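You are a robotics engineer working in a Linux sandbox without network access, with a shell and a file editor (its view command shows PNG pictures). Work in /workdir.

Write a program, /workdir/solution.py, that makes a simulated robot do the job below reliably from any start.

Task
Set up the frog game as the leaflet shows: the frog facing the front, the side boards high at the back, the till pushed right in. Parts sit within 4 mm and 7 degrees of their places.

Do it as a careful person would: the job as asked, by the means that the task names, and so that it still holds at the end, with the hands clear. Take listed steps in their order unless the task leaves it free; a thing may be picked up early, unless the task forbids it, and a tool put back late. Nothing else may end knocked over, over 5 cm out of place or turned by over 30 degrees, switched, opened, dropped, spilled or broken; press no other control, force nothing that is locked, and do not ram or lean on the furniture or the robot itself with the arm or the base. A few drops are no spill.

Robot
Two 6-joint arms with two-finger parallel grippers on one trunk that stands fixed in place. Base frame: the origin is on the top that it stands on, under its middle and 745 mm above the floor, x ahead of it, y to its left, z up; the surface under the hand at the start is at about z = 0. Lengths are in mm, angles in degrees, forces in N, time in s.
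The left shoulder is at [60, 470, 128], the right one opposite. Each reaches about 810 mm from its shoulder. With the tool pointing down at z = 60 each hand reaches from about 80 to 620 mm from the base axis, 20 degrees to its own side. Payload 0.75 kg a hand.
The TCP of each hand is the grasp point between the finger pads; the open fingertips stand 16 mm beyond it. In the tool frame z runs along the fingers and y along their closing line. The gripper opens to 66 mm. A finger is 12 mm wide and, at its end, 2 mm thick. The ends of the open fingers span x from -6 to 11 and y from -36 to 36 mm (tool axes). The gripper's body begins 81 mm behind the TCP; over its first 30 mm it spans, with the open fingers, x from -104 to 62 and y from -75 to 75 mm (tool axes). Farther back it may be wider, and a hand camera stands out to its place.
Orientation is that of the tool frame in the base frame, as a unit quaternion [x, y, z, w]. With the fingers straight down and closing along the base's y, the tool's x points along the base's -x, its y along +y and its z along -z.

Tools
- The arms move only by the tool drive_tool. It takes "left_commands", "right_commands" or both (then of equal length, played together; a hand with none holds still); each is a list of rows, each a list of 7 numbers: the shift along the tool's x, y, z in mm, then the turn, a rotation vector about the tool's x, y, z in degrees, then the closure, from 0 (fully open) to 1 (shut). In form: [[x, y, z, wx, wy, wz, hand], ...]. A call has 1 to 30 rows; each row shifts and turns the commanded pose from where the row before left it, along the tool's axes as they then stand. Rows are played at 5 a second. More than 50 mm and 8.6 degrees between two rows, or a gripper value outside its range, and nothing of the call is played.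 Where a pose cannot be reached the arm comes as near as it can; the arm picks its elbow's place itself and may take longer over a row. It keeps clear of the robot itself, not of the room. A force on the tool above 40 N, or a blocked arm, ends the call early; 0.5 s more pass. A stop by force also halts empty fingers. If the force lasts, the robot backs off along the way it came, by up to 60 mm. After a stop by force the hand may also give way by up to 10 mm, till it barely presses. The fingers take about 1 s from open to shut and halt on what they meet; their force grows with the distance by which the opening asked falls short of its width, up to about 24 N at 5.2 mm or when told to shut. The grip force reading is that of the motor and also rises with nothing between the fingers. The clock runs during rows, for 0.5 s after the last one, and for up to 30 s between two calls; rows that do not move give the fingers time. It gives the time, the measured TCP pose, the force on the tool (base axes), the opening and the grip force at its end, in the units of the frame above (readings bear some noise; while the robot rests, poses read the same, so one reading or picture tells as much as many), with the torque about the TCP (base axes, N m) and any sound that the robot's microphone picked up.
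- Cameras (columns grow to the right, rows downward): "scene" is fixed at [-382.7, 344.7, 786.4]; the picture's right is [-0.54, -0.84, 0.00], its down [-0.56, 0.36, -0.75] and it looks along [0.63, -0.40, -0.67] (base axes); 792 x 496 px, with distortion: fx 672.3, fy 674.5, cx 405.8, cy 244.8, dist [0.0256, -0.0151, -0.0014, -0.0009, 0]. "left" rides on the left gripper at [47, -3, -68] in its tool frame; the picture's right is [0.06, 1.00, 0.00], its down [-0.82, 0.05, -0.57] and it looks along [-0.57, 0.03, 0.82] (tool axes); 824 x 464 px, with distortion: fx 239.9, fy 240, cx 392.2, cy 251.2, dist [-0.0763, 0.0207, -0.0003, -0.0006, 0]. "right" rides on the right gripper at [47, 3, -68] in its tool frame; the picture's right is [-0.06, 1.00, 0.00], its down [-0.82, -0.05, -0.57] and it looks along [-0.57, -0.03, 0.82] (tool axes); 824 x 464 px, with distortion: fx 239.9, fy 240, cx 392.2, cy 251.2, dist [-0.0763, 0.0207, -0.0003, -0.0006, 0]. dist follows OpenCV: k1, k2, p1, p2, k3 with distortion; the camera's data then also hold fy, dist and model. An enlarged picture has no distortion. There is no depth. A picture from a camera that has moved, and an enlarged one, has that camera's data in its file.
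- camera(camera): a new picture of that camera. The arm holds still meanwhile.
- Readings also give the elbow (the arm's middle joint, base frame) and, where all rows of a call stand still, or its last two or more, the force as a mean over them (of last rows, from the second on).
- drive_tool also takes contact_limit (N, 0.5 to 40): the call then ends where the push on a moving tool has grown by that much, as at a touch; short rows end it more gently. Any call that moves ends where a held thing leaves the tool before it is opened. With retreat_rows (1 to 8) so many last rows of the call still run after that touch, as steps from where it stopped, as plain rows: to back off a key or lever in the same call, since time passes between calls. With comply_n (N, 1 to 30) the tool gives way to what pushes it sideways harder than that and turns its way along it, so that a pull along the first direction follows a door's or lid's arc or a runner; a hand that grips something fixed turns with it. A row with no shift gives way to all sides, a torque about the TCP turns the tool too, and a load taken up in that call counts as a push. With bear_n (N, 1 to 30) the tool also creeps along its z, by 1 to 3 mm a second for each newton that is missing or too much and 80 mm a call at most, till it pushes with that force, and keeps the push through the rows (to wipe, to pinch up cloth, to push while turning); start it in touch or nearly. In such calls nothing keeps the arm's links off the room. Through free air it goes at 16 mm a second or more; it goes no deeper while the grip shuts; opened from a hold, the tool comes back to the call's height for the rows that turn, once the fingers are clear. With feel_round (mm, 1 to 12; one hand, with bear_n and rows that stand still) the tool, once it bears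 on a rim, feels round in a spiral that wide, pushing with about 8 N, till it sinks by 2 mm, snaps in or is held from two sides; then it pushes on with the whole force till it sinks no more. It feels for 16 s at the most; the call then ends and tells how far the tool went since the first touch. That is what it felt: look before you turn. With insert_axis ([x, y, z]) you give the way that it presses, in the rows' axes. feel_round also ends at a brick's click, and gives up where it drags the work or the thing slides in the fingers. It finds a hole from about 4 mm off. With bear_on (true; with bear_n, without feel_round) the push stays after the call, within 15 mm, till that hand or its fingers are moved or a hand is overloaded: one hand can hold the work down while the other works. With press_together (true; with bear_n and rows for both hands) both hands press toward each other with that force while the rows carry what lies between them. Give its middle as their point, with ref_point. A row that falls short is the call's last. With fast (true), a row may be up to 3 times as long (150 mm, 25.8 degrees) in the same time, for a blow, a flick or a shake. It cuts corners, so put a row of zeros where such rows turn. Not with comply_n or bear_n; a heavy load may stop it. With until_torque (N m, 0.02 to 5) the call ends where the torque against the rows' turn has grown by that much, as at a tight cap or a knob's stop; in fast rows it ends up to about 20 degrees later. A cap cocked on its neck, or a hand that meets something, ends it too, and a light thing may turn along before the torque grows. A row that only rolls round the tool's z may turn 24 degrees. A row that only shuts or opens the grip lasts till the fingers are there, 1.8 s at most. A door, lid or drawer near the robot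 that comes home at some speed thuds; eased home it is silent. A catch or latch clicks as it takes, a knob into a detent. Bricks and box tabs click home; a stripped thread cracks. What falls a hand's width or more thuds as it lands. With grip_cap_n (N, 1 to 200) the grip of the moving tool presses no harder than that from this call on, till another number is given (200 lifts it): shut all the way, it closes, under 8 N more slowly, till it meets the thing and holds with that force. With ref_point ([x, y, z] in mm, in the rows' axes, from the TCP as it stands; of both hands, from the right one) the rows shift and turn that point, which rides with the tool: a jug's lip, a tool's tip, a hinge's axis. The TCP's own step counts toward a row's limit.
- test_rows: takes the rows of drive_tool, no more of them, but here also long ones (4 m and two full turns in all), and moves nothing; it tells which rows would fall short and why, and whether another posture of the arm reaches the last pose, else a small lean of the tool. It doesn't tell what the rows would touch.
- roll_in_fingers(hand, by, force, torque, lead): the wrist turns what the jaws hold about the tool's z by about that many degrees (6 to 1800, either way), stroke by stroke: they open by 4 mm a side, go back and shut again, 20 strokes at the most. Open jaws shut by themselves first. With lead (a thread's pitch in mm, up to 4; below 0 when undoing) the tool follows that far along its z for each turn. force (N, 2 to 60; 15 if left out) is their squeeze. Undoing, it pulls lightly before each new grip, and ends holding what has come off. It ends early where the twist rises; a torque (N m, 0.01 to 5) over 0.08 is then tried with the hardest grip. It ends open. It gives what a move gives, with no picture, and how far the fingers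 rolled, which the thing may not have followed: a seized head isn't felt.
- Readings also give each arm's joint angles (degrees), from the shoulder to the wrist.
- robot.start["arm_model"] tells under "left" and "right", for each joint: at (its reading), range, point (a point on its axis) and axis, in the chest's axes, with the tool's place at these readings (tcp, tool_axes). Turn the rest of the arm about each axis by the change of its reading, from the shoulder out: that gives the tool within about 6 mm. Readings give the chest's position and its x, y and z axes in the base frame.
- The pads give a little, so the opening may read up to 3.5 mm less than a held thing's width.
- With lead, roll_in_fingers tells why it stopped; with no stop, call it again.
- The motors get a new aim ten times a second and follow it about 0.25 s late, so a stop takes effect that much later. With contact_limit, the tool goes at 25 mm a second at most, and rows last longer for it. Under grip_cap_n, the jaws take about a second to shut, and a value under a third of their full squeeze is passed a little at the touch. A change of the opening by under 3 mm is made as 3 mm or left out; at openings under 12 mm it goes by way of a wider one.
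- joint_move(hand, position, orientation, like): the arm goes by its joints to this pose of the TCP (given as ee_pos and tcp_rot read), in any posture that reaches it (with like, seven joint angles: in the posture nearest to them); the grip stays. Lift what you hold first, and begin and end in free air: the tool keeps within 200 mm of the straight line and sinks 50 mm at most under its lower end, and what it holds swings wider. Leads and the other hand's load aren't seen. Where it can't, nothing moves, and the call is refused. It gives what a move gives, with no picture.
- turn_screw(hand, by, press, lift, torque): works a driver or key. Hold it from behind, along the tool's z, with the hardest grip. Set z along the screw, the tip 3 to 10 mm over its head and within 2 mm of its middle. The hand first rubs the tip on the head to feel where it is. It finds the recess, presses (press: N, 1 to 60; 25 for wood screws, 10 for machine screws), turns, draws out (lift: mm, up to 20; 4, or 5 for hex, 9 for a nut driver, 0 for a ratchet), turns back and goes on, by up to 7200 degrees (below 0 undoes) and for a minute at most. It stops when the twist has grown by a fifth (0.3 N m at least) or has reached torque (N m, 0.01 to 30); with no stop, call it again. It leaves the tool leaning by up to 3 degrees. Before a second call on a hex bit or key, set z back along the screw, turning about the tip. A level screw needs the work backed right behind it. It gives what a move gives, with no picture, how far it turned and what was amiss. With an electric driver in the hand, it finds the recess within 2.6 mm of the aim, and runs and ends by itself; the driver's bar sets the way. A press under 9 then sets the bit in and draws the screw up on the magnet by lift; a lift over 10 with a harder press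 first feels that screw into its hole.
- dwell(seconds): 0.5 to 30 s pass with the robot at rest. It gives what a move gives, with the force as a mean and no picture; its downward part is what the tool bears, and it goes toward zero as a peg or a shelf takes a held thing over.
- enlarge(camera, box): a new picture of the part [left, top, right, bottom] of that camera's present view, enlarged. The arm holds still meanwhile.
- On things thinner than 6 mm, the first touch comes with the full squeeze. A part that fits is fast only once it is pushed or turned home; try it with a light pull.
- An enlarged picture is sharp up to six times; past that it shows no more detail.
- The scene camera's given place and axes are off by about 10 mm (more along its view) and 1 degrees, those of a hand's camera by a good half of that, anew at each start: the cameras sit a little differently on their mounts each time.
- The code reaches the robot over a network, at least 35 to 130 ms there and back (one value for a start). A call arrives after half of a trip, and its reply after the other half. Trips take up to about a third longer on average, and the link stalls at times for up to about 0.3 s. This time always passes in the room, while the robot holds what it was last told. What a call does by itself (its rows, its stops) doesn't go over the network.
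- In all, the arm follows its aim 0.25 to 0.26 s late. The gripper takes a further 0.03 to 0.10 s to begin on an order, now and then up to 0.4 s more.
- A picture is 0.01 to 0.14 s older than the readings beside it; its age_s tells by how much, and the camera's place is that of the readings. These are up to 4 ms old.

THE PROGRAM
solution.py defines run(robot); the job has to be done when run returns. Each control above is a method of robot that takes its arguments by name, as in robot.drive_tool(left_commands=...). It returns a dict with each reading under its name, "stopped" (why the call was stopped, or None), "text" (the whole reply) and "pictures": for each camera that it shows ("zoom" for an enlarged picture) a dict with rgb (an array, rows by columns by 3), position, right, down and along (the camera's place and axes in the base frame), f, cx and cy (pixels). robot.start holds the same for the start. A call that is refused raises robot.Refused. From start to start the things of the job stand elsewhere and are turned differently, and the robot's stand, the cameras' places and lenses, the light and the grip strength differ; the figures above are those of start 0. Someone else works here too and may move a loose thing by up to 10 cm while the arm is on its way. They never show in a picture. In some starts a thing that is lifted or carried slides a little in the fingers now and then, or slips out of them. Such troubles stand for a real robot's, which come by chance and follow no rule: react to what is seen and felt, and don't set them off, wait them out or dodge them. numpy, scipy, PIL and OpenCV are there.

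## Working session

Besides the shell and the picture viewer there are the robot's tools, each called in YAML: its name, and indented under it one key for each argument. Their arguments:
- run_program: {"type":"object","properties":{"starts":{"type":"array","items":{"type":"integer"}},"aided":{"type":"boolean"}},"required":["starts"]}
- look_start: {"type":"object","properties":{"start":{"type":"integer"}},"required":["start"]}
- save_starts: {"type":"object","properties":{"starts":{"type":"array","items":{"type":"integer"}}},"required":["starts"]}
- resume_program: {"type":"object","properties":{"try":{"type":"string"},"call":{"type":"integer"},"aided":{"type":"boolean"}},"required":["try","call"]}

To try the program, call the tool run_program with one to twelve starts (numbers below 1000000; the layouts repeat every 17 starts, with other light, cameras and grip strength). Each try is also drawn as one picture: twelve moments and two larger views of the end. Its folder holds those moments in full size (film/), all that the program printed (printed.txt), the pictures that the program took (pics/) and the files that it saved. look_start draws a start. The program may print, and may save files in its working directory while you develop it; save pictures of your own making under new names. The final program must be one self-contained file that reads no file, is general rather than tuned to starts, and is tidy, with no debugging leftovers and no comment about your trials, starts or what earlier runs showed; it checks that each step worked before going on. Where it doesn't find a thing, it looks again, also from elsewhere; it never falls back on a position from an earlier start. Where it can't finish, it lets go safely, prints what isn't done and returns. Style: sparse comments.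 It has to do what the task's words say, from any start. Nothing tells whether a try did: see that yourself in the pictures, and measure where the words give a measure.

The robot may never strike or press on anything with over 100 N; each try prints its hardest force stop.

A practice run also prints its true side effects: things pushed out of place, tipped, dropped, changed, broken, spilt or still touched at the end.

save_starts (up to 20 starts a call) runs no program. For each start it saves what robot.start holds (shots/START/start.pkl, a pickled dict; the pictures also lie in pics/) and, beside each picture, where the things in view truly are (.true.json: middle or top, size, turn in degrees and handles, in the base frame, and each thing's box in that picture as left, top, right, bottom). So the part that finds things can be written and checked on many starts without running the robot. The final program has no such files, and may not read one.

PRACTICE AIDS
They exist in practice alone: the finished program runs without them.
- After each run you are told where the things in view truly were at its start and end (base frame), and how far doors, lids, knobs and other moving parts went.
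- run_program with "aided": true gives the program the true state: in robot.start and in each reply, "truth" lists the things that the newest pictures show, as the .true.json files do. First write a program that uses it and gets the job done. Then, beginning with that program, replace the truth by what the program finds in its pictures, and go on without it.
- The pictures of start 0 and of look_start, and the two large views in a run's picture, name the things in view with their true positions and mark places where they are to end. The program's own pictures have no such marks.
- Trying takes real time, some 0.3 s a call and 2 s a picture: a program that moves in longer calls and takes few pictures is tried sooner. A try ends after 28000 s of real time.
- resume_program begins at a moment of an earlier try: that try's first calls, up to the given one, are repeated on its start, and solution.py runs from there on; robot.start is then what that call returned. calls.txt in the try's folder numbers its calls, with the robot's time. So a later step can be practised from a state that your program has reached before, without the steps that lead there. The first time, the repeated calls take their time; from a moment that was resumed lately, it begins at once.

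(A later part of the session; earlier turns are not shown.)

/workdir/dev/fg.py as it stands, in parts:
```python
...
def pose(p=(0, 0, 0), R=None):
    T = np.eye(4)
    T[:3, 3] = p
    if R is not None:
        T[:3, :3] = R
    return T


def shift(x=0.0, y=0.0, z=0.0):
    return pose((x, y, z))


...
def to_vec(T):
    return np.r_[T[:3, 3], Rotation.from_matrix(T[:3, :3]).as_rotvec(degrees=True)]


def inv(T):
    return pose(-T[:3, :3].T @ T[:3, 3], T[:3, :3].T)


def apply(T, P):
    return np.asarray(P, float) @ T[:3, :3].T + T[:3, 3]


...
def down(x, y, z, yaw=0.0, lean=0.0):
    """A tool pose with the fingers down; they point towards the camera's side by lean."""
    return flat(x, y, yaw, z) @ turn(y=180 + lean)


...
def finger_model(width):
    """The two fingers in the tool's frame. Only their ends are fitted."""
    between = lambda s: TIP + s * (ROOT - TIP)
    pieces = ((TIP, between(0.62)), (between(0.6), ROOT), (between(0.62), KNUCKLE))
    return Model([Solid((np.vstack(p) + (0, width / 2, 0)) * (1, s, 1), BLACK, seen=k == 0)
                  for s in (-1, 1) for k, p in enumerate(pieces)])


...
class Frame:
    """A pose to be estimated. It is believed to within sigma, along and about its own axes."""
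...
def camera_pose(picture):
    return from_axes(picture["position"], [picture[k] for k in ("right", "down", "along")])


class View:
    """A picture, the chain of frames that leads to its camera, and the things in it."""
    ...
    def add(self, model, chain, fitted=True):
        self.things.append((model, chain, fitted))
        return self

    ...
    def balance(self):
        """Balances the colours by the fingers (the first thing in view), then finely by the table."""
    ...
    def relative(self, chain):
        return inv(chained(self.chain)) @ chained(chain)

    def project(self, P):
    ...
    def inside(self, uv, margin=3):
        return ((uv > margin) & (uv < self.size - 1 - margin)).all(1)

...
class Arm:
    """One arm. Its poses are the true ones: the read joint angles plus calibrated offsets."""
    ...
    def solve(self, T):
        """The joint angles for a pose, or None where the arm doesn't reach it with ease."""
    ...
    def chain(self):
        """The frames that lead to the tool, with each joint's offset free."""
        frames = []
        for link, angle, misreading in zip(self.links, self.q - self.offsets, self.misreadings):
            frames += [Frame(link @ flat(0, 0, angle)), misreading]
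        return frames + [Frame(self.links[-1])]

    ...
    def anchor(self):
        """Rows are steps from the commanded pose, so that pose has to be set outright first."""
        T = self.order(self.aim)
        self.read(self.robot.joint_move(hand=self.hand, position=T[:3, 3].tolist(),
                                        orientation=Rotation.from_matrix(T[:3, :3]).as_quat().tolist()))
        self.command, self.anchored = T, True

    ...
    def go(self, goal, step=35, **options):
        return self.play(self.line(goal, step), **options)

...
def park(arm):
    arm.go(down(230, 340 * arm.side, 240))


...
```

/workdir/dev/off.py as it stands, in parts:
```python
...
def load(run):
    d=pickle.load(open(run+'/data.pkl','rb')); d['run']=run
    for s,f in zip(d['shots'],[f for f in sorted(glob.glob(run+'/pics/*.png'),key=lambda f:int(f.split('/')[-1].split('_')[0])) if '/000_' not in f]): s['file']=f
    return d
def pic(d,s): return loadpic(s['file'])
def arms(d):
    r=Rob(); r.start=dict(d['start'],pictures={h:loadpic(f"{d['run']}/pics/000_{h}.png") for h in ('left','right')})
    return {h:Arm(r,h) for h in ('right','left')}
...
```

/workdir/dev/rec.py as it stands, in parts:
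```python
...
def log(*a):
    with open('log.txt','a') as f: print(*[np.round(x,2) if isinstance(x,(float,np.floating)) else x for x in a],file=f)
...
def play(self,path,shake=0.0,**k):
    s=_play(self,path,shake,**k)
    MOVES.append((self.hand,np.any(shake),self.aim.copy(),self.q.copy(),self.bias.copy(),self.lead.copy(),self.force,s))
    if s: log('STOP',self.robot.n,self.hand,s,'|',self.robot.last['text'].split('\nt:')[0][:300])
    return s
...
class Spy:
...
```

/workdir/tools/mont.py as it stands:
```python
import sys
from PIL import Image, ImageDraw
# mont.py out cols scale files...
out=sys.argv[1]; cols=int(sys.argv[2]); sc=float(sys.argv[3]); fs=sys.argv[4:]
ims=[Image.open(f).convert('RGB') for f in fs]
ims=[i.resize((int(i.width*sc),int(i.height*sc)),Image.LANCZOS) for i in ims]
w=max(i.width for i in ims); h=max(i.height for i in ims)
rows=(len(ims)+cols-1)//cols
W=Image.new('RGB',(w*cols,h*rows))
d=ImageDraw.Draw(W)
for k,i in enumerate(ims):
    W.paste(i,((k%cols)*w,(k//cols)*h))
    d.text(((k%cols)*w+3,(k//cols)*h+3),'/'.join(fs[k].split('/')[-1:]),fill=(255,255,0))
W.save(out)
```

```bash
cd /workdir && cat > /tmp/w2.py <<'E'
import sys; sys.path.insert(0,'/workdir/dev')
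from off import *
for r in sys.argv[1:]:
    d=load(r); A=arms(d)['right']
    print(r)
    M=d['moves']
    for k in range(1,len(M)-1):
        h,sh,aim,q,bias,lead,f,s=M[k]
        if h=='right' and M[k-1][1] and not sh and np.abs((aim-M[k-1][2])[[0,2,3,4,5]]).max()<1e-2 and abs((aim-M[k-1][2])[1])>0.1:
            p=M[k-1]
            print(' before err',p[3]-p[2],' after err',q-aim,' dq',q-p[3],'dbias',p[4]-M[k-2][4], f)
E
python /tmp/w2.py runs/016_start{1,21,40,59}
```

```text
runs/016_start1
 before err [-0.1   0.05 -0.18  0.22  0.05 -0.19]  after err [-0.07 -0.62 -0.08  0.07 -0.32 -0.27]  dq [ 0.03  1.09  0.1  -0.16 -0.37 -0.08] dbias [ 0.03  0.03 -0.08 -0.04 -0.13 -0.1 ] [-3.  -8.1  0.4]
 before err [-0.02  0.06 -0.05 -0.08  0.07 -0.11]  after err [-0.13 -0.59  0.04  0.39 -0.42 -0.47]  dq [-0.11  1.31  0.1   0.47 -0.49 -0.36] dbias [ 0.01 -0.06 -0.04  0.02 -0.05  0.01] [-2.5 -7.4  3.1]
 before err [-0.01 -0.09 -0.09  0.09  0.02 -0.01]  after err [ 0.01 -0.13  0.27  0.03 -0.42  0.11]  dq [ 0.03  1.66  0.36 -0.05 -0.44  0.12] dbias [0. 0. 0. 0. 0. 0.] [-0.2 -0.9  1.9]
 before err [ 0.02 -0.06  0.07 -0.16  0.08  0.05]  after err [ 0.07 -0.25 -0.07 -0.1  -0.19  0.28]  dq [ 0.05  2.17 -0.14  0.06 -0.27  0.23] dbias [-0.08 -0.01  0.03  0.02  0.2  -0.17] [-1.2 -1.   1.8]
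runs/016_start21
 before err [-0.01  0.1  -0.24  0.1   0.23 -0.08]  after err [-0.01 -0.22 -0.12 -0.18 -0.13  0.32]  dq [-0.    1.72  0.12 -0.28 -0.36  0.41] dbias [-0.14  0.19 -0.29  0.15  0.04  0.08] [-1.3 -2.2 -2.1]
 before err [-0.09 -0.09  0.16  0.1  -0.15 -0.09]  after err [-0.1  -0.02  0.03  0.12 -0.37 -0.09]  dq [-0.01  2.21 -0.13  0.02 -0.21 -0.  ] dbias [0. 0. 0. 0. 0. 0.] [ 0.5 -1.3  2.8]
 before err [ 0.17 -0.28  0.04 -0.14  0.16  0.09]  after err [-0.04 -0.2   0.23 -0.05 -0.27  0.05]  dq [-0.21  1.88  0.19  0.09 -0.42 -0.04] dbias [ 0.07 -0.15 -0.   -0.06  0.14  0.14] [-0.5 -5.   0.1]
 before err [ 0.01  0.09 -0.04 -0.08 -0.01  0.2 ]  after err [-0.04 -0.1   0.01  0.03 -0.34  0.06]  dq [-0.05  2.54  0.05  0.11 -0.33 -0.14] dbias [-0.07  0.07 -0.05  0.05 -0.05  0.03] [-0.8 -1.9  0.9]
runs/016_start40
 before err [-0.15 -0.03  0.08  0.15 -0.35 -0.23]  after err [-0.09 -0.52 -0.15 -0.03  0.08 -0.06]  dq [ 0.06  1.24 -0.23 -0.18  0.43  0.16] dbias [-0.1  -0.02  0.1  -0.02 -0.15 -0.17] [ -4.  -12.    0.9]
 before err [-0.05 -0.09 -0.25 -0.16  0.1  -0.18]  after err [ 0.06 -0.43  0.28  0.17 -0.46 -0.26]  dq [ 0.11  1.3   0.53  0.34 -0.56 -0.08] dbias [ 0.07 -0.01 -0.09 -0.02  0.17 -0.09] [-0.4 -3.5  1.7]
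 before err [ 0.13  0.02  0.16  0.03 -0.19  0.04]  after err [ 0.16 -0.14 -0.05  0.11 -0.02  0.  ]  dq [ 0.03  2.14 -0.21  0.08  0.17 -0.04] dbias [ 0.02  0.1  -0.28  0.07 -0.01  0.17] [-1.7 -2.9  0.9]
runs/016_start59
 before err [ 0.14  0.08 -0.24 -0.09  0.21  0.05]  after err [-0.07 -0.15  0.   -0.01 -0.36  0.12]  dq [-0.21  1.97  0.24  0.07 -0.57  0.07] dbias [-0.12  0.09 -0.07 -0.13 -0.05  0.  ] [-1.5 -2.  -1.2]
 before err [-0.03  0.17 -0.19 -0.    0.19 -0.39]  after err [-0.02 -0.62 -0.21 -0.02  0.04 -0.17]  dq [ 0.01  1.57 -0.02 -0.02 -0.15  0.23] dbias [0. 0. 0. 0. 0. 0.] [ 0.1 -4.4  8.1]
 before err [-0.02  0.07 -0.13 -0.03  0.05 -0.02]  after err [ 0.01 -0.37  0.24  0.05 -0.6  -0.02]  dq [ 0.03  1.52  0.37  0.08 -0.65  0.01] dbias [ 0.1  -0.15  0.28  0.04 -0.23  0.04] [0.  1.3 3.3]
```

```bash
cd /workdir && sed -n 95,106p runs/016_start1/calls.txt | cut -c1-200; cat > solution.py <<'E'
import sys; sys.path.insert(0,'/workdir/dev')
from vz import *
def run(robot):
    r=robot.camera(camera='right')
    print([(t['name'],t['centre'],t['yaw'],t['tilt']) for t in r['truth'] if 'wheel' in t['name'] or 'cabinet' in t['name']])
    robot.enlarge(camera='right',box=[310,150,490,320])
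    p=robot.camera(camera='scene')['pictures']['scene']
    v=View(p,[Frame(camera_pose(p))]); uv=v.project(apply(inv(camera_pose(p)),[robot.start['right_ee_pos']]))[0]
    robot.enlarge(camera='scene',box=[int(uv[0]-45),int(uv[1]-30),int(uv[0]+45),int(uv[1]+40)])
E
```

```text
95 229.3 s camera
96 231.4 s drive_tool
97 236.2 s drive_tool
98 241.0 s drive_tool
99 245.8 s drive_tool
100 245.8 s camera
101 248.5 s drive_tool
102 250.6 s drive_tool
103 250.7 s camera
104 253.0 s drive_tool
105 255.0 s drive_tool
106 256.4 s drive_tool
```

resume_program:
  try: "016_start1"
  call: 101
  aided: true

```text
start 1: the program ran to its end; ended at 249 s after 4 calls; force stops 0; side effects: sp wheel is still touched; picture: runs/017_start1/film.png
truly, at the start (base frame, mm): frog game cabinet middle [233.0, 6.0, 48.0], turned -76.0 degrees; arched back board middle [345.0, 224.0, 66.0], turned -14.0 degrees; sloping side board middle [365.0, 306.0, 46.0], turned -14.0 degrees; little bridge middle [271.0, -423.0, 19.0], turned -75.0 degrees; sloping side board middle [355.0, 265.0, 46.0], turned -14.0 degrees; little bridge middle [394.0, -361.0, 19.0], turned -111.0 degrees; brass frog middle [334.0, -228.0, 29.0], turned -73.0 degrees; paddle wheel middle [330.0, -331.0, 15.0], turned -22.0 degrees; token till middle [192.0, -299.0, 21.0], turned -82.0 degrees; board rest middle [355.0, 265.0, 12.0], turned -104.0 degrees; game leaflet middle [547.0, -436.0, 133.0], turned -89.0 degrees; brass polish tin middle [565.0, 470.0, 55.0], turned -80.0 degrees
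truly, at the end (base frame, mm): frog game cabinet middle [233.0, 6.0, 48.0], turned -76.0 degrees; arched back board middle [345.0, 224.0, 66.0], turned -14.0 degrees; sloping side board middle [365.0, 306.0, 46.0], turned -14.0 degrees; little bridge middle [271.0, -423.0, 19.0], turned -75.0 degrees; sloping side board middle [355.0, 265.0, 46.0], turned -14.0 degrees; little bridge middle [394.0, -361.0, 19.0], turned -111.0 degrees; brass frog middle [277.0, 19.0, 99.0], turned -74.0 degrees; paddle wheel middle [174.0, -6.0, 104.0], turned -167.0 degrees; token till middle [192.0, -299.0, 21.0], turned -82.0 degrees; board rest middle [355.0, 265.0, 12.0], turned -104.0 degrees; brass polish tin middle [565.0, 470.0, 55.0], turned -80.0 degrees
[('frog game cabinet', [233.0, 6.0, 48.0], -76.0, 0), ('paddle wheel', [174.0, -6.0, 104.0], -167.0, 77)]
```

```bash
cd /workdir && ls runs/017_start1/pics; python - <<'E'
import cv2,glob,numpy as np
fs=sorted(glob.glob('/workdir/runs/017_start1/pics/*zoom*.png'))
ims=[cv2.imread(f) for f in fs]; ims=[cv2.resize(i,(int(i.shape[1]*700/i.shape[0]),700)) for i in ims]
cv2.imwrite('/tmp/a.png',np.hstack(ims))
E
```

```text
131_right.json
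131_right.png
132_zoom.json
132_zoom.png
134_scene.json
134_scene.png
135_zoom.json
135_zoom.png
```

View /tmp/a.png

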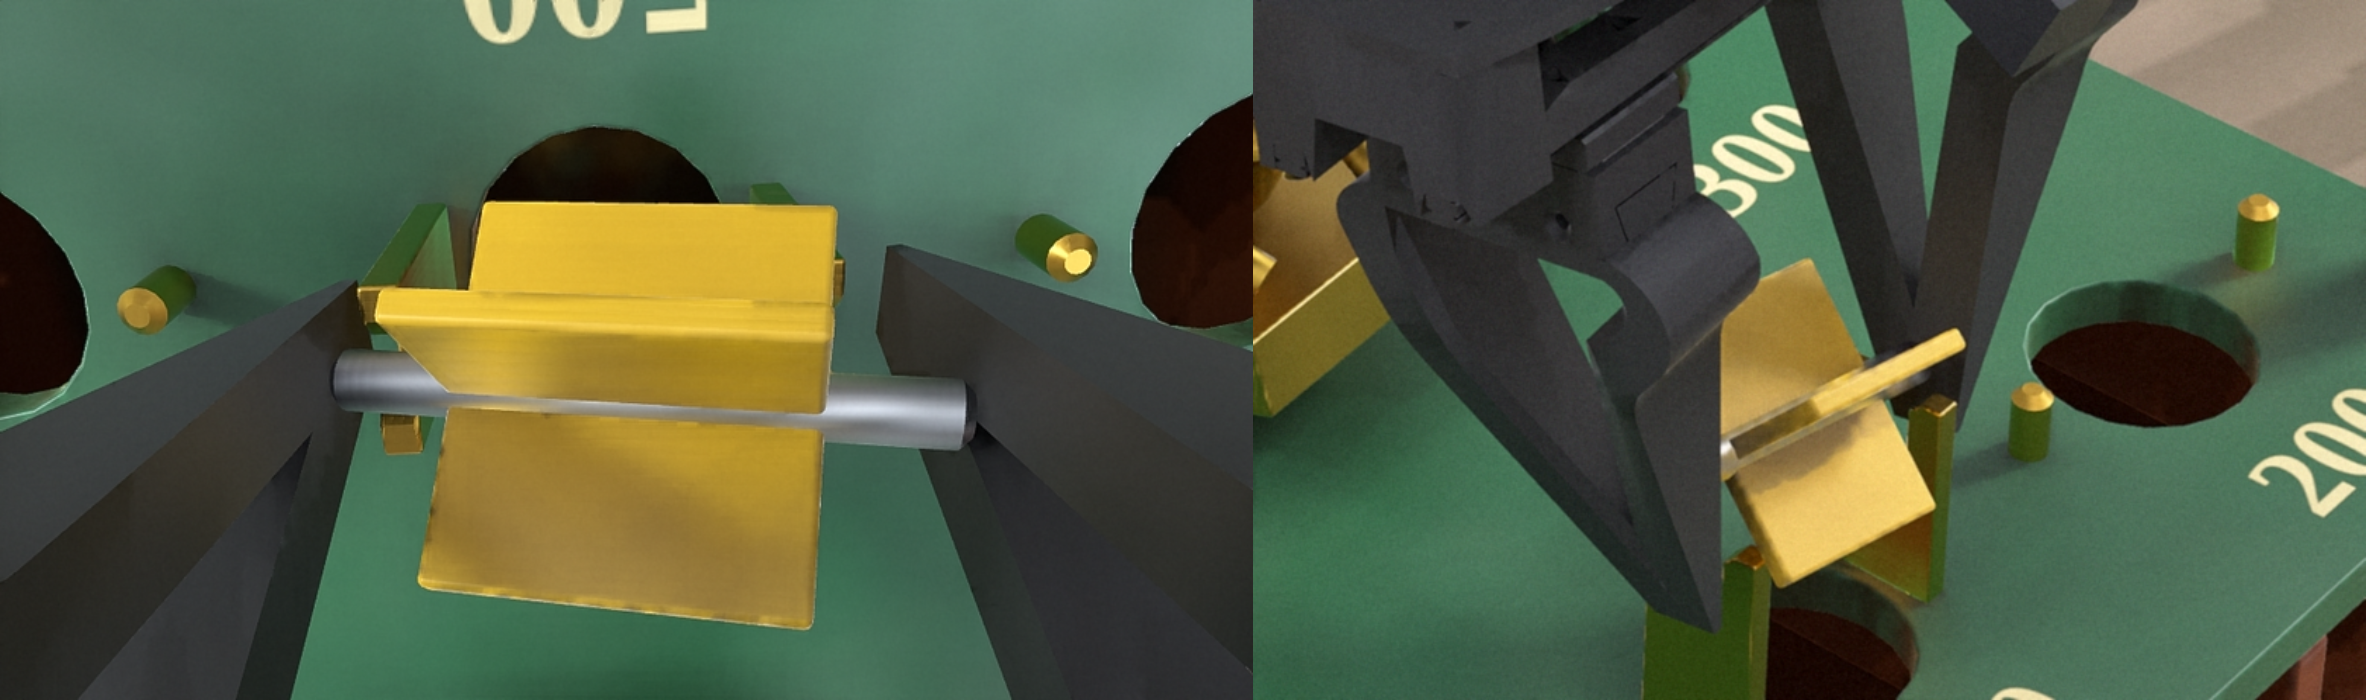

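```bash
cd /workdir
cat > solution.py <<'E'
import sys; sys.path.insert(0,'/workdir/dev')
from rec import *
def run(robot):
    robot=Spy(robot); a=Arm(robot,'right'); l=Arm(robot,'left'); l.anchor(); park(l); a.anchor(); a.opening=40
    for T in (down(240,-20,150,0),down(160,-40,150,180-15),down(160,60,150,90,10),down(160,-120,150,-90,-10)):
        if a.solve(T) is None: log('no'); continue
        err=lambda G: to_vec(inv(pose(G[:3,3]))@a.T@inv(pose(R=G[:3,:3])))
        for name,step in (('slow',4),('fast',12)):
            a.bias=np.zeros(6); log(name)
            for k,z in enumerate((0,0,0,0,-8,-8)):
                G=shift(z=z)@T
                a.go(shift(z=25)@G,15); a.go(G,step)
                log('  ',z,err(G),a.q-a.aim)
                if z==0: a.bias=a.bias+0.8*(a.aim-a.q)
        a.bias=np.zeros(6); log('steps')
        a.go(shift(z=40)@T,15)
        for z in range(24,-9,-3):
            G=shift(z=z)@T; a.go(G,4); log('  ',z,err(G),a.q-a.aim); a.bias=a.bias+0.6*(a.aim-a.q)
        log('rest')
        for k in range(3):
            a.play([a.aim]*5); log('  ',err(G),a.q-a.aim)
        a.go(shift(z=60)@T)
E
```

```text
(no output)
```

run_program:
  starts: [1,21]
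  aided: true

```text
start 1: the program ran to its end; ended at 244 s after 129 calls; force stops 0; side effects: none; picture: runs/018_start1/film.png
truly, at the start (base frame, mm): frog game cabinet middle [233.0, 6.0, 48.0], turned -76.0 degrees; arched back board middle [345.0, 224.0, 66.0], turned -14.0 degrees; sloping side board middle [365.0, 306.0, 46.0], turned -14.0 degrees; little bridge middle [271.0, -423.0, 19.0], turned -75.0 degrees; sloping side board middle [355.0, 265.0, 46.0], turned -14.0 degrees; little bridge middle [394.0, -361.0, 19.0], turned -111.0 degrees; brass frog middle [334.0, -228.0, 29.0], turned -73.0 degrees; paddle wheel middle [330.0, -331.0, 15.0], turned -22.0 degrees; token till middle [192.0, -299.0, 21.0], turned -82.0 degrees; board rest middle [355.0, 265.0, 12.0], turned -104.0 degrees; game leaflet middle [547.0, -436.0, 133.0], turned -89.0 degrees; brass polish tin middle [565.0, 470.0, 55.0], turned -80.0 degrees
truly, at the end (base frame, mm): frog game cabinet middle [233.0, 6.0, 48.0], turned -76.0 degrees; arched back board middle [345.0, 224.0, 66.0], turned -14.0 degrees; sloping side board middle [365.0, 306.0, 46.0], turned -14.0 degrees; little bridge middle [271.0, -423.0, 19.0], turned -75.0 degrees; sloping side board middle [355.0, 265.0, 46.0], turned -14.0 degrees; little bridge middle [394.0, -361.0, 19.0], turned -111.0 degrees; brass frog middle [334.0, -228.0, 29.0], turned -73.0 degrees; paddle wheel middle [330.0, -331.0, 15.0], turned -22.0 degrees; token till middle [192.0, -299.0, 21.0], turned -82.0 degrees; board rest middle [355.0, 265.0, 12.0], turned -104.0 degrees; brass polish tin middle [565.0, 470.0, 55.0], turned -80.0 degrees

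start 21: the program ran to its end; ended at 250 s after 129 calls; force stops 0; side effects: none; picture: runs/018_start21/film.png
truly, at the start (base frame, mm): frog game cabinet middle [199.0, -40.0, 48.0], turned -91.0 degrees; arched back board middle [400.0, 191.0, 66.0], turned 27.0 degrees; sloping side board middle [362.0, 266.0, 46.0], turned 27.0 degrees; little bridge middle [270.0, -295.0, 19.0], turned -68.0 degrees; sloping side board middle [381.0, 228.0, 46.0], turned 27.0 degrees; little bridge middle [344.0, -381.0, 19.0], turned -110.0 degrees; brass frog middle [375.0, -282.0, 29.0], turned -61.0 degrees; paddle wheel middle [253.0, -446.0, 15.0], turned -14.0 degrees; token till middle [157.0, -308.0, 21.0], turned -106.0 degrees; board rest middle [381.0, 228.0, 12.0], turned -63.0 degrees; game leaflet middle [537.0, -457.0, 133.0], turned -91.0 degrees; brass polish tin middle [565.0, 470.0, 55.0], turned -80.0 degrees
truly, at the end (base frame, mm): frog game cabinet middle [199.0, -40.0, 48.0], turned -91.0 degrees; arched back board middle [400.0, 191.0, 66.0], turned 27.0 degrees; sloping side board middle [362.0, 266.0, 46.0], turned 27.0 degrees; little bridge middle [270.0, -295.0, 19.0], turned -68.0 degrees; sloping side board middle [381.0, 228.0, 46.0], turned 27.0 degrees; little bridge middle [344.0, -381.0, 19.0], turned -110.0 degrees; brass frog middle [375.0, -282.0, 29.0], turned -61.0 degrees; paddle wheel middle [253.0, -446.0, 15.0], turned -14.0 degrees; token till middle [157.0, -308.0, 21.0], turned -106.0 degrees; board rest middle [381.0, 228.0, 12.0], turned -63.0 degrees; brass polish tin middle [565.0, 470.0, 55.0], turned -80.0 degrees
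```

```bash
cd /workdir && head -64 runs/018_start1/log.txt; echo; sed -n 1,32p runs/018_start21/log.txt
```

```text
slow
   0 [ 0.4   0.1   0.2   0.11 -0.11 -0.34] [-0.01 -0.07  0.07 -0.06 -0.15  0.34]
   0 [-0.2   0.1  -0.3  -0.11 -0.   -0.  ] [ 0.04  0.09 -0.09 -0.04  0.11  0.05]
   0 [-0.7  -0.   -0.    0.11 -0.11 -0.11] [ 0.1  -0.17  0.28 -0.06 -0.26  0.22]
   0 [-0.5   0.5   0.    0.11  0.    0.34] [ 0.06 -0.02  0.03  0.04 -0.12 -0.29]
   -8 [-0.2   0.3   0.7  -0.23 -0.   -0.  ] [ 0.07  0.19 -0.45 -0.09  0.47  0.08]
   -8 [-0.4  0.2  0.2  0.  -0.  -0. ] [ 0.05  0.   -0.04 -0.    0.04  0.05]
fast
   0 [-0.   -0.    1.6   0.11 -0.23 -0.11] [ 0.07 -0.17 -0.02 -0.17  0.01  0.2 ]
   0 [-0.8   0.6   0.7   0.11  0.11 -0.11] [ 0.05 -0.   -0.13  0.15  0.07  0.16]
   0 [-0.2  -0.3  -1.1   0.   -0.11 -0.11] [ 0.05 -0.09  0.36 -0.11 -0.31  0.18]
   0 [-0.6   0.5   1.2   0.11  0.11  0.34] [ 0.03 -0.01 -0.21  0.15  0.16 -0.33]
   -8 [-0.    0.2  -1.7  -0.23 -0.11 -0.  ] [ 0.09  0.21 -0.01 -0.19 -0.03  0.11]
   -8 [-0.3  -0.1  -1.8  -0.23 -0.   -0.  ] [ 0.06  0.16  0.09 -0.09 -0.03  0.07]
steps
   24 [-0.4  -0.   -0.4  -0.11  0.11  0.  ] [ 0.02  0.09 -0.06  0.06  0.13  0.02]
   21 [-0.4   0.4   0.6   0.11  0.    0.  ] [ 0.04 -0.04 -0.06  0.04 -0.01  0.04]
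   18 [-0.6  -0.2  -0.3  -0.    0.11 -0.  ] [ 0.01 -0.06  0.15  0.11 -0.05  0.01]
   15 [-0.6  0.1 -0.8  0.  -0.  -0. ] [ 0.07 -0.03  0.19  0.   -0.17  0.07]
   12 [-0.3   0.2  -0.    0.11 -0.   -0.  ] [ 0.02 -0.07  0.11  0.04 -0.15  0.02]
   9 [-0.   -0.4   1.1   0.11 -0.11 -0.  ] [ 0.01 -0.21  0.13 -0.06 -0.07  0.01]
   6 [ 0.1   0.6   1.    0.34 -0.34  0.  ] [ 0.09 -0.23  0.18 -0.19 -0.4   0.1 ]
   3 [ 0.1  -0.2   1.8   0.11 -0.23 -0.  ] [ 0.05 -0.21 -0.01 -0.17  0.02  0.06]
   0 [ 0.3   0.2  -1.9  -0.34 -0.   -0.  ] [ 0.03  0.35 -0.2  -0.13  0.17  0.04]
   -3 [-0.5   0.6  -0.9  -0.34  0.23 -0.  ] [ 0.05  0.41 -0.5   0.09  0.49  0.04]
   -6 [-0.6   0.5  -3.3  -0.23  0.23  0.  ] [ 0.04  0.35  0.06  0.13 -0.12  0.02]
rest
   [-0.5   0.4  -3.5  -0.23  0.23  0.  ] [ 0.02  0.34  0.12  0.13 -0.16  0.01]
   [-0.5   0.2  -3.6  -0.34  0.23  0.  ] [ 0.03  0.39  0.06  0.09 -0.05  0.02]
   [-0.5   0.1  -3.7  -0.34  0.23  0.  ] [ 0.02  0.37  0.11  0.09 -0.08  0.02]
slow
   0 [ 0.1   0.2  -0.4   0.31 -0.27 -0.06] [ 0.08 -0.19  0.37 -0.2  -0.54  0.17]
   0 [-1.    0.1   0.4   0.01  0.11  0.18] [ 0.08 -0.03 -0.03  0.12  0.07 -0.12]
   0 [-0.3   0.6   0.   -0.01 -0.11  0.3 ] [ 0.11  0.09 -0.14 -0.12  0.03 -0.17]
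   0 [-0.2  -0.2  -0.5  -0.01 -0.11 -0.06] [ 0.07 -0.04  0.15 -0.12 -0.13  0.15]
   -8 [-0.1   0.2  -0.2  -0.31  0.27  0.07] [-0.07  0.29 -0.39  0.2   0.47 -0.17]
   -8 [ 0.   -0.8  -0.6   0.01  0.11  0.07] [-0.08 -0.12  0.3   0.12 -0.17 -0.16]
fast
   0 [-0.3  -0.1  -1.5   0.21 -0.14  0.18] [ 0.08 -0.15  0.51 -0.09 -0.6  -0.09]
   0 [-0.4   0.7   0.6  -0.23  0.03  0.07] [ 0.08  0.25 -0.49 -0.02  0.47  0.02]
   0 [-0.4   0.1   0.1   0.21 -0.14  0.07] [ 0.1  -0.16  0.23 -0.09 -0.3   0.04]
   0 [-0.5  -0.8   0.2   0.1  -0.13  0.07] [ 0.09 -0.27  0.36 -0.1  -0.22  0.04]
   -8 [-0.4   0.4  -0.8  -0.34  0.04  0.07] [ 0.08  0.32 -0.32 -0.03  0.34  0.02]
   -8 [-0.3   0.6  -0.4  -0.   -0.    0.07] [ 0.06  0.11 -0.09 -0.   -0.02 -0.01]
steps
   24 [ 0.1  -0.8  -1.    0.2  -0.26  0.18] [ 0.06 -0.31  0.65 -0.21 -0.59 -0.11]
   21 [-1.1   1.   -1.8   0.02  0.11  0.07] [ 0.12  0.19  0.07  0.11 -0.24  0.04]
   18 [-0.9   0.3  -0.3  -0.11  0.01  0.07] [ 0.13  0.1  -0.1  -0.01  0.11  0.06]
   15 [-0.9   0.3   0.6  -0.11  0.01  0.07] [ 0.13  0.08 -0.24 -0.01  0.27  0.06]
   12 [-0.9   0.4   0.2  -0.11  0.01  0.18] [ 0.13  0.11 -0.2  -0.01  0.21 -0.05]
   9 [-0.3  -0.3  -0.5  -0.11  0.01  0.07] [ 0.03  0.02  0.07 -0.01  0.03 -0.03]
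   6 [ 0.    0.2   0.6   0.   -0.    0.07] [ 0.01  0.02 -0.15  0.    0.13 -0.06]
   3 [-0.2  -0.1   0.1  -0.11  0.01  0.07] [ 0.03  0.05 -0.09 -0.01  0.16 -0.04]
   0 [ 0.7   0.3  -1.2   0.11 -0.01  0.18] [-0.08  0.05  0.16  0.01 -0.32 -0.27]
   -3 [ 0.5  -0.1   0.8   0.1  -0.13 -0.17] [-0.02 -0.11  0.01 -0.1  -0.02  0.17]
   -6 [ 0.7  -0.1   1.1   0.1  -0.13 -0.17] [-0.04 -0.11 -0.05 -0.1   0.03  0.15]
rest
   [ 0.6   0.3   0.    0.1  -0.13 -0.29] [-0.02 -0.    0.   -0.1  -0.13  0.29]
   [ 0.6   0.2  -0.4  -0.01 -0.11 -0.29] [-0.02  0.07 -0.03 -0.12 -0.05  0.29]
   [ 0.5   0.2  -0.8  -0.01 -0.11 -0.29] [-0.01  0.08  0.03 -0.12 -0.13  0.3 ]
no
slow
   0 [-0.1   0.5  -0.6   0.1  -0.15  0.09] [ 0.1   0.02  0.08 -0.12 -0.24  0.05]
   0 [ 0.6  -0.2   0.2  -0.14 -0.1  -0.24] [-0.04  0.06 -0.11 -0.1   0.16  0.21]

slow
   0 [-0.9   0.9   0.2   0.   -0.11  0.11] [ 0.18  0.08 -0.16 -0.11  0.04  0.08]
   0 [-0.7  -1.    0.5   0.34 -0.11 -0.23] [ 0.02 -0.55  0.8   0.02 -0.61  0.25]
   0 [ 0.3  -0.6  -2.   -0.46  0.23 -0.23] [-0.08  0.33 -0.15  0.04  0.33  0.15]
   0 [-0.    0.8   0.2   0.23 -0.    0.23] [-0.   -0.   -0.03  0.09 -0.18 -0.24]
   -8 [-0.    0.4   0.7   0.    0.11  0.23] [-0.03  0.1  -0.3   0.11  0.24 -0.27]
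   -8 [-0.2  -0.1   1.7   0.11  0.    0.23] [-0.   -0.15 -0.08  0.04  0.12 -0.23]
fast
   0 [-0.8  -0.    0.7   0.23  0.   -0.11] [ 0.05 -0.24  0.26  0.09 -0.23  0.16]
   0 [-0.7   0.2   1.    0.23  0.   -0.11] [ 0.05 -0.2   0.13  0.09 -0.14  0.16]
   0 [-0.4  -0.3  -1.9  -0.11 -0.11  0.11] [ 0.09 -0.01  0.39 -0.15 -0.31 -0.01]
   0 [-0.7   0.3   2.5   0.11  0.    0.11] [ 0.07 -0.12 -0.29  0.04  0.3  -0.04]
   -8 [-0.2   0.1  -1.7  -0.57  0.23  0.11] [ 0.03  0.51 -0.51 -0.    0.61 -0.09]
   -8 [ 1.2   0.5  -3.2  -0.34  0.23  0.11] [-0.14  0.58 -0.33  0.08  0.15 -0.27]
steps
   24 [-0.6   0.1   0.1   0.    0.    0.11] [ 0.07 -0.03  0.03 -0.    0.   -0.04]
   21 [-0.3   0.2   1.8   0.11  0.    0.11] [ 0.02 -0.07 -0.23  0.04  0.19 -0.09]
   18 [-0.4   0.2   1.2   0.11 -0.   -0.11] [ 0.04 -0.08 -0.1   0.04  0.07  0.15]
   15 [-0.4  -0.2   0.6   0.11 -0.   -0.23] [ 0.02 -0.17  0.15  0.04 -0.09  0.25]
   12 [ 0.2  -0.    1.4   0.23 -0.23 -0.11] [ 0.03 -0.23  0.11 -0.13 -0.17  0.15]
   9 [ 0.1  -0.5  -0.1   0.11 -0.23 -0.11] [ 0.04 -0.25  0.42 -0.17 -0.36  0.16]
   6 [-0.5  -0.4   2.5   0.11 -0.11  0.23] [ 0.06 -0.27 -0.04 -0.06  0.16 -0.16]
   3 [-0.1   0.6  -0.3   0.34 -0.23  0.23] [ 0.07 -0.2   0.37 -0.08 -0.58 -0.15]
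   0 [-0.2  -0.   -5.2  -0.92  0.46  0.  ] [-0.01  0.87 -0.41  0.08  0.56 -0.02]
   -3 [-0.1   0.6  -3.6  -0.57  0.34 -0.  ] [-0.01  0.69 -0.44  0.11  0.4  -0.01]
   -6 [ 0.2   0.5  -2.7  -0.57  0.34  0.  ] [-0.04  0.68 -0.59  0.11  0.57 -0.05]
rest
   [-0.6  -0.2  -8.9  -0.57  0.34 -0.11] [ 0.01  0.62  0.71  0.11 -0.67  0.12]
   [-0.7  -0.4  -8.8  -0.57  0.34 -0.11] [ 0.02  0.56  0.77  0.11 -0.68  0.12]
   [-0.7  -0.5  -8.7  -0.57  0.34 -0.11] [ 0.01  0.54  0.79  0.11 -0.67  0.11]
slow
   0 [-0.3   0.6  -0.6   0.2  -0.26  0.18] [ 0.15 -0.05  0.19 -0.21 -0.39  0.  ]
```

```bash
cd /workdir && cat > /tmp/w3.py <<'E'
import sys; sys.path.insert(0,'/workdir/dev')
from off import *
for r in sorted(glob.glob('runs/016_*')):
    d=load(r); print(r)
    for s in d['shots']:
        if s['n']<45: continue
        v=View(pic(d,s),[Frame(s['T'],(0.7,0.15)),Frame(s['mount'])]); v.add(finger_model(s['width']),v.chain[:1],False)
        raw=v.rgb.copy(); model=v.things[0][0]
        out=[]
        for ks in ((0,3),(1,4),(2,5)):
            m=np.zeros(raw.shape[:2],np.uint8)
            for k in ks:
                P=apply(v.relative(v.chain[:1]),model.solids[k].points); 
                blend=np.random.default_rng(0).dirichlet(np.ones(8)*0.5,600)
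                Q=blend@P; uv=v.project(Q); uv=uv[v.inside(uv)&(Q[:,2]>10)].astype(int); m[uv[:,1],uv[:,0]]=1
            g=raw[m>0]; g=g[g.sum(1)<2*np.median(g.sum(1))]; c=np.median(g,0); out.append(f"{c[1]:4.0f} {np.log(c[0]/c[1]):5.2f} {np.log(c[2]/c[1]):5.2f}")
        v.balance(); gain=v.rgb.mean((0,1))/raw.mean((0,1))
        print(s['n'],' | '.join(out),f'| used {np.log(gain[1]/gain[0]):5.2f} {np.log(gain[1]/gain[2]):5.2f} gain {gain[1]:.2f}')
E
python /tmp/w3.py
```

```text
runs/016_start1Traceback (most recent call last):
  File "/tmp/w3.py", line 15, in <module>
    Q=blend@P; uv=v.project(Q); uv=uv[v.inside(uv)&(Q[:,2]>10)].astype(int); m[uv[:,1],uv[:,0]]=1
      ~~~~~^~
ValueError: matmul: Input operand 1 has a mismatch in its core dimension 0, with gufunc signature (n?,k),(k,m?)->(n?,m?) (size 12 is different from 8)
```

```bash
cd /workdir && sed -i 's/np.ones(8)\*0.5/np.ones(len(P))*0.5/' /tmp/w3.py && python /tmp/w3.py
```

```text
runs/016_start1
45   38 -0.05 -0.05 |   28 -0.01  0.01 |   29 -0.02  0.02 | used -0.01 -0.01 gain 0.89
48   33  0.01  0.02 |   32 -0.01  0.04 |   35 -0.04  0.06 | used -0.01 -0.01 gain 1.07
50   34 -0.01  0.03 |   33 -0.02  0.03 |   34 -0.04  0.05 | used -0.01  0.00 gain 1.04
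52   28  0.01  0.03 |   27 -0.02  0.03 |   25 -0.04  0.09 | used -0.01 -0.01 gain 1.18
57   28  0.06 -0.05 |   22  0.03 -0.01 |   18  0.05 -0.06 | used -0.01 -0.01 gain 1.16
60   23  0.08 -0.10 |   22  0.04 -0.03 |   20  0.06 -0.20 | used -0.01 -0.01 gain 1.43
67   18  0.14 -0.45 |   20  0.02 -0.02 |   18  0.02 -0.04 | used  0.11 -0.31 gain 1.78
74   22  0.14 -0.37 |   25  0.00 -0.05 |   21  0.04 -0.08 | used  0.10 -0.28 gain 1.44
77   20  0.14 -0.41 |   23 -0.02 -0.05 |   20  0.01 -0.08 | used  0.09 -0.29 gain 1.58
84   26  0.08  0.02 |   37  0.00 -0.08 |   19  0.04 -0.04 | used -0.01 -0.01 gain 1.12
87   23  0.05 -0.03 |   35 -0.00 -0.02 |   19  0.09 -0.10 | used -0.01 -0.02 gain 1.20
95   30 -0.01 -0.07 |   27 -0.01 -0.01 |   25 -0.01  0.02 | used -0.01  0.01 gain 1.11
100   31  0.00 -0.08 |   28 -0.03 -0.02 |   24 -0.02  0.00 | used -0.01  0.01 gain 1.04
103   37  0.05 -0.16 |   31 -0.04 -0.04 |   28 -0.02  0.00 | used  0.06 -0.16 gain 0.91
110   34  0.03 -0.02 |   20  0.03 -0.02 |   20  0.03 -0.03 | used -0.01 -0.02 gain 1.00
113   35  0.01  0.01 |   23  0.04 -0.01 |   22  0.03 -0.03 | used -0.01 -0.02 gain 0.91
120   31 -0.04  0.04 |   22  0.01  0.01 |   20  0.00  0.03 | used -0.01 -0.01 gain 0.95
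123   31 -0.05  0.03 |   20  0.01  0.00 |   19 -0.01  0.03 | used -0.01 -0.00 gain 0.96
126   34 -0.08  0.02 |   22  0.00  0.00 |   20  0.00  0.02 | used -0.02  0.01 gain 0.87
133   34  0.01  0.00 |   21  0.01  0.01 |   20 -0.01 -0.03 | used -0.01 -0.02 gain 0.99
136   33 -0.00  0.02 |   21  0.01  0.01 |   19 -0.01 -0.04 | used -0.01 -0.02 gain 1.03
143   35 -0.05  0.00 |   20 -0.03 -0.00 |   19  0.01  0.03 | used -0.01 -0.00 gain 0.87
148   32 -0.07 -0.02 |   17 -0.02 -0.05 |   20 -0.01  0.03 | used -0.01 -0.00 gain 0.97
155   34 -0.05 -0.01 |   18 -0.03 -0.04 |   20 -0.02  0.02 | used -0.01 -0.00 gain 0.93
158   38 -0.05  0.01 |   25  0.00 -0.11 |   22 -0.00 -0.02 | used -0.01 -0.00 gain 0.85
runs/016_start21
45   20 -0.01 -0.18 |   14  0.06 -0.12 |   14  0.03 -0.12 | used  0.02 -0.11 gain 1.61
48   35  0.07 -0.07 |   37  0.05 -0.04 |   38  0.02 -0.03 | used  0.04 -0.09 gain 0.97
52   29  0.09 -0.10 |   26  0.08 -0.15 |   24  0.08 -0.11 | used  0.04 -0.10 gain 1.04
57   28  0.11 -0.11 |   25  0.10 -0.14 |   24  0.08 -0.10 | used  0.04 -0.10 gain 1.09
60   27  0.13 -0.21 |   26  0.14 -0.17 |   25  0.07 -0.16 | used  0.05 -0.10 gain 1.13
67   16  0.21 -0.61 |   18  0.09 -0.16 |   19  0.08 -0.09 | used  0.21 -0.56 gain 2.11
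72   17  0.19 -0.65 |   20  0.09 -0.16 |   21  0.07 -0.08 | used  0.20 -0.60 gain 1.91
75   17  0.18 -0.62 |   19  0.08 -0.18 |   21  0.06 -0.10 | used  0.18 -0.60 gain 1.93
82   27  0.11 -0.14 |   25  0.09 -0.10 |   24  0.08 -0.11 | used  0.04 -0.09 gain 1.23
85   24  0.15 -0.21 |   26  0.11 -0.13 |   24  0.10 -0.11 | used  0.14 -0.20 gain 1.34
91   30  0.06 -0.17 |   24  0.07 -0.12 |   25  0.07 -0.09 | used  0.04 -0.07 gain 1.10
94   30  0.05 -0.19 |   24  0.06 -0.14 |   24  0.07 -0.10 | used  0.04 -0.07 gain 1.09
97   33  0.05 -0.22 |   25  0.05 -0.12 |   25  0.06 -0.10 | used  0.04 -0.07 gain 0.99
105   32  0.10 -0.10 |   22  0.10 -0.13 |   23  0.08 -0.12 | used  0.05 -0.10 gain 1.05
108   34  0.07 -0.08 |   22  0.09 -0.13 |   22  0.10 -0.11 | used  0.05 -0.10 gain 1.05
115   31  0.02 -0.09 |   21  0.12 -0.16 |   24  0.07 -0.07 | used  0.04 -0.08 gain 0.96
122   30  0.01 -0.11 |   19  0.13 -0.17 |   22  0.06 -0.08 | used  0.05 -0.08 gain 1.00
125   33 -0.03 -0.10 |   20  0.13 -0.19 |   23  0.07 -0.08 | used  0.04 -0.07 gain 0.90
132   31  0.08 -0.11 |   20  0.09 -0.12 |   22  0.06 -0.13 | used  0.04 -0.10 gain 1.08
135   32  0.06 -0.08 |   20  0.09 -0.13 |   20  0.11 -0.15 | used  0.04 -0.10 gain 1.06
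142   35  0.02 -0.10 |   23  0.05 -0.16 |   27  0.06 -0.06 | used  0.04 -0.08 gain 0.87
149   33  0.01 -0.11 |   23  0.06 -0.22 |   28  0.06 -0.07 | used  0.05 -0.08 gain 0.93
155   34  0.01 -0.11 |   23  0.08 -0.27 |   28  0.06 -0.08 | used  0.05 -0.08 gain 0.90
158   34  0.02 -0.11 |   24  0.07 -0.29 |   30  0.04 -0.08 | used  0.05 -0.08 gain 0.91
runs/016_start40
45   25 -0.05 -0.04 |   20  0.01  0.01 |  149  0.08  0.03 | used  0.04 -0.02 gain 1.48
48   27  0.02  0.05 |   25  0.02  0.05 |   30 -0.03  0.09 | used  0.01  0.01 gain 1.35
53   19  0.05 -0.01 |   19  0.03  0.01 |   21  0.00  0.04 | used  0.02  0.01 gain 1.70
56   15  0.11 -0.13 |   22  0.05 -0.02 |   24  0.13 -0.14 | used  0.09 -0.12 gain 2.05
63   14  0.08 -0.17 |   23  0.01  0.06 |   22  0.03  0.05 | used  0.10 -0.15 gain 2.19
67   13  0.09 -0.21 |   22 -0.01  0.04 |   21  0.01  0.03 | used  0.10 -0.15 gain 2.29
70   15  0.07 -0.21 |   25 -0.01  0.06 |   23  0.01  0.03 | used  0.09 -0.16 gain 2.04
77   16  0.07 -0.20 |   25 -0.01  0.05 |   24  0.01  0.03 | used  0.09 -0.15 gain 1.97
80   12  0.09 -0.25 |   22 -0.01  0.04 |   21  0.00  0.03 | used  0.10 -0.18 gain 2.44
88   25  0.04  0.02 |   23 -0.00  0.09 |   23 -0.02  0.07 | used  0.01  0.01 gain 1.37
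95   23  0.05  0.01 |   18  0.05  0.02 |   18  0.02  0.07 | used  0.01  0.01 gain 1.44
98   21  0.02  0.04 |   16  0.04  0.02 |   17  0.02  0.05 | used  0.01  0.01 gain 1.60
105   22 -0.07  0.00 |   20 -0.03  0.01 |   22  0.00  0.08 | used  0.02  0.00 gain 1.37
112   19 -0.09  0.00 |   16 -0.05 -0.00 |   19 -0.02  0.08 | used  0.02 -0.00 gain 1.59
119   18 -0.06  0.00 |   15 -0.06 -0.01 |   19 -0.01  0.08 | used  0.02 -0.00 gain 1.65
126   20 -0.07  0.00 |   17 -0.07 -0.01 |   20 -0.02  0.09 | used  0.02 -0.00 gain 1.50
129   20 -0.08 -0.00 |   18 -0.05 -0.01 |   21 -0.03  0.06 | used  0.01  0.00 gain 1.44
136   19  0.05  0.01 |   16  0.03 -0.00 |   16  0.02  0.03 | used  0.01  0.00 gain 1.68
139   20  0.03  0.02 |   17  0.03 -0.02 |   17  0.04  0.04 | used  0.01  0.00 gain 1.67
146   22 -0.01  0.02 |   21  0.02 -0.00 |   23 -0.01  0.06 | used  0.01  0.01 gain 1.37
149   22 -0.04  0.01 |   21 -0.00 -0.02 |   24 -0.02  0.04 | used  0.01  0.01 gain 1.40
156   21 -0.03  0.03 |   20 -0.01 -0.01 |   23 -0.02  0.02 | used  0.01  0.01 gain 1.45
159   21 -0.05  0.02 |   20 -0.03  0.00 |   23 -0.02  0.04 | used  0.01  0.01 gain 1.45
runs/016_start59
45   28 -0.03  0.02 |   17 -0.01  0.02 |   21 -0.03  0.10 | used -0.02  0.05 gain 1.20
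48   45  0.01  0.04 |   43 -0.03  0.07 |   40 -0.03  0.09 | used -0.01  0.03 gain 0.79
50   40 -0.02  0.07 |   32 -0.02  0.06 |   34 -0.04  0.07 | used -0.01  0.03 gain 0.88
52   40 -0.01  0.05 |   38 -0.02  0.07 |   37 -0.03  0.08 | used -0.00  0.03 gain 0.84
57   33  0.05 -0.09 |   28  0.07 -0.07 |   24  0.03 -0.10 | used  0.02  0.01 gain 1.06
60   33  0.12 -0.22 |   34  0.06 -0.11 |   28  0.08 -0.09 | used  0.09 -0.20 gain 1.00
67   23  0.15 -0.59 |   24  0.02 -0.06 |   22  0.01  0.00 | used  0.14 -0.44 gain 1.45
74   29  0.09 -0.47 |   25  0.02 -0.11 |   23 -0.00 -0.03 | used  0.13 -0.47 gain 1.14
81   31  0.09 -0.44 |   26  0.03 -0.12 |   24  0.00 -0.01 | used  0.13 -0.40 gain 1.12
84   31  0.09 -0.45 |   26  0.00 -0.10 |   23  0.01 -0.02 | used  0.13 -0.43 gain 1.08
92   33  0.03  0.01 |   32 -0.02  0.04 |   29 -0.00  0.04 | used -0.01  0.02 gain 1.00
95   35  0.05 -0.02 |   31  0.01  0.02 |   27  0.01  0.02 | used -0.01  0.02 gain 0.94
101   36  0.01 -0.04 |   32  0.00  0.01 |   29 -0.01  0.04 | used -0.01  0.03 gain 0.92
104   40 -0.01 -0.04 |   34 -0.02 -0.00 |   31 -0.01  0.02 | used -0.01  0.03 gain 0.84
107   40  0.03 -0.14 |   34 -0.01 -0.01 |   32 -0.01  0.00 | used  0.05 -0.14 gain 0.87
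115   24  0.04 -0.02 |   16 -0.01  0.01 |   17  0.01 -0.02 | used -0.01  0.02 gain 1.38
118   33  0.04 -0.00 |   22  0.01  0.02 |   24  0.05 -0.04 | used -0.02  0.03 gain 0.94
125   39 -0.07  0.04 |   19  0.01 -0.03 |   19  0.00  0.01 | used -0.01  0.03 gain 0.80
130   43 -0.07  0.05 |   20  0.01 -0.02 |   22  0.01  0.00 | used -0.01  0.03 gain 0.73
133   41 -0.08  0.04 |   19 -0.01 -0.03 |   20  0.01  0.00 | used -0.06  0.06 gain 0.76
```

```bash
cd /workdir && ls runs/016_start21/film | head -20; python tools/mont.py /tmp/a.png 2 1.0 runs/016_start21/pics/000_scene.png runs/016_start59/pics/000_scene.png $(ls runs/016_start59/pics/*_right.png | sed -n '8,11p'); python - <<'E'
import json,cv2
print(json.load(open('/workdir/runs/017_start1/pics/135_zoom.json')), cv2.imread('/workdir/runs/017_start1/pics/135_zoom.png').shape)
E
```

```text
00_0s.png
01_21s.png
02_48s.png
03_68s.png
04_93s.png
05_114s.png
06_146s.png
07_182s.png
08_230s.png
09_270s.png
10_337s.png
11_398s.png
{'position': [-357.6, 472.0, 684.1], 'right': [-0.5736, -0.8191, 0.0], 'down': [-0.4457, 0.3121, -0.839], 'along': [0.6872, -0.4813, -0.5441], 'f': 4802.7, 'cx': -70.0, 'cy': -279.2, 'age_s': 0.036} (498, 792, 3)
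```

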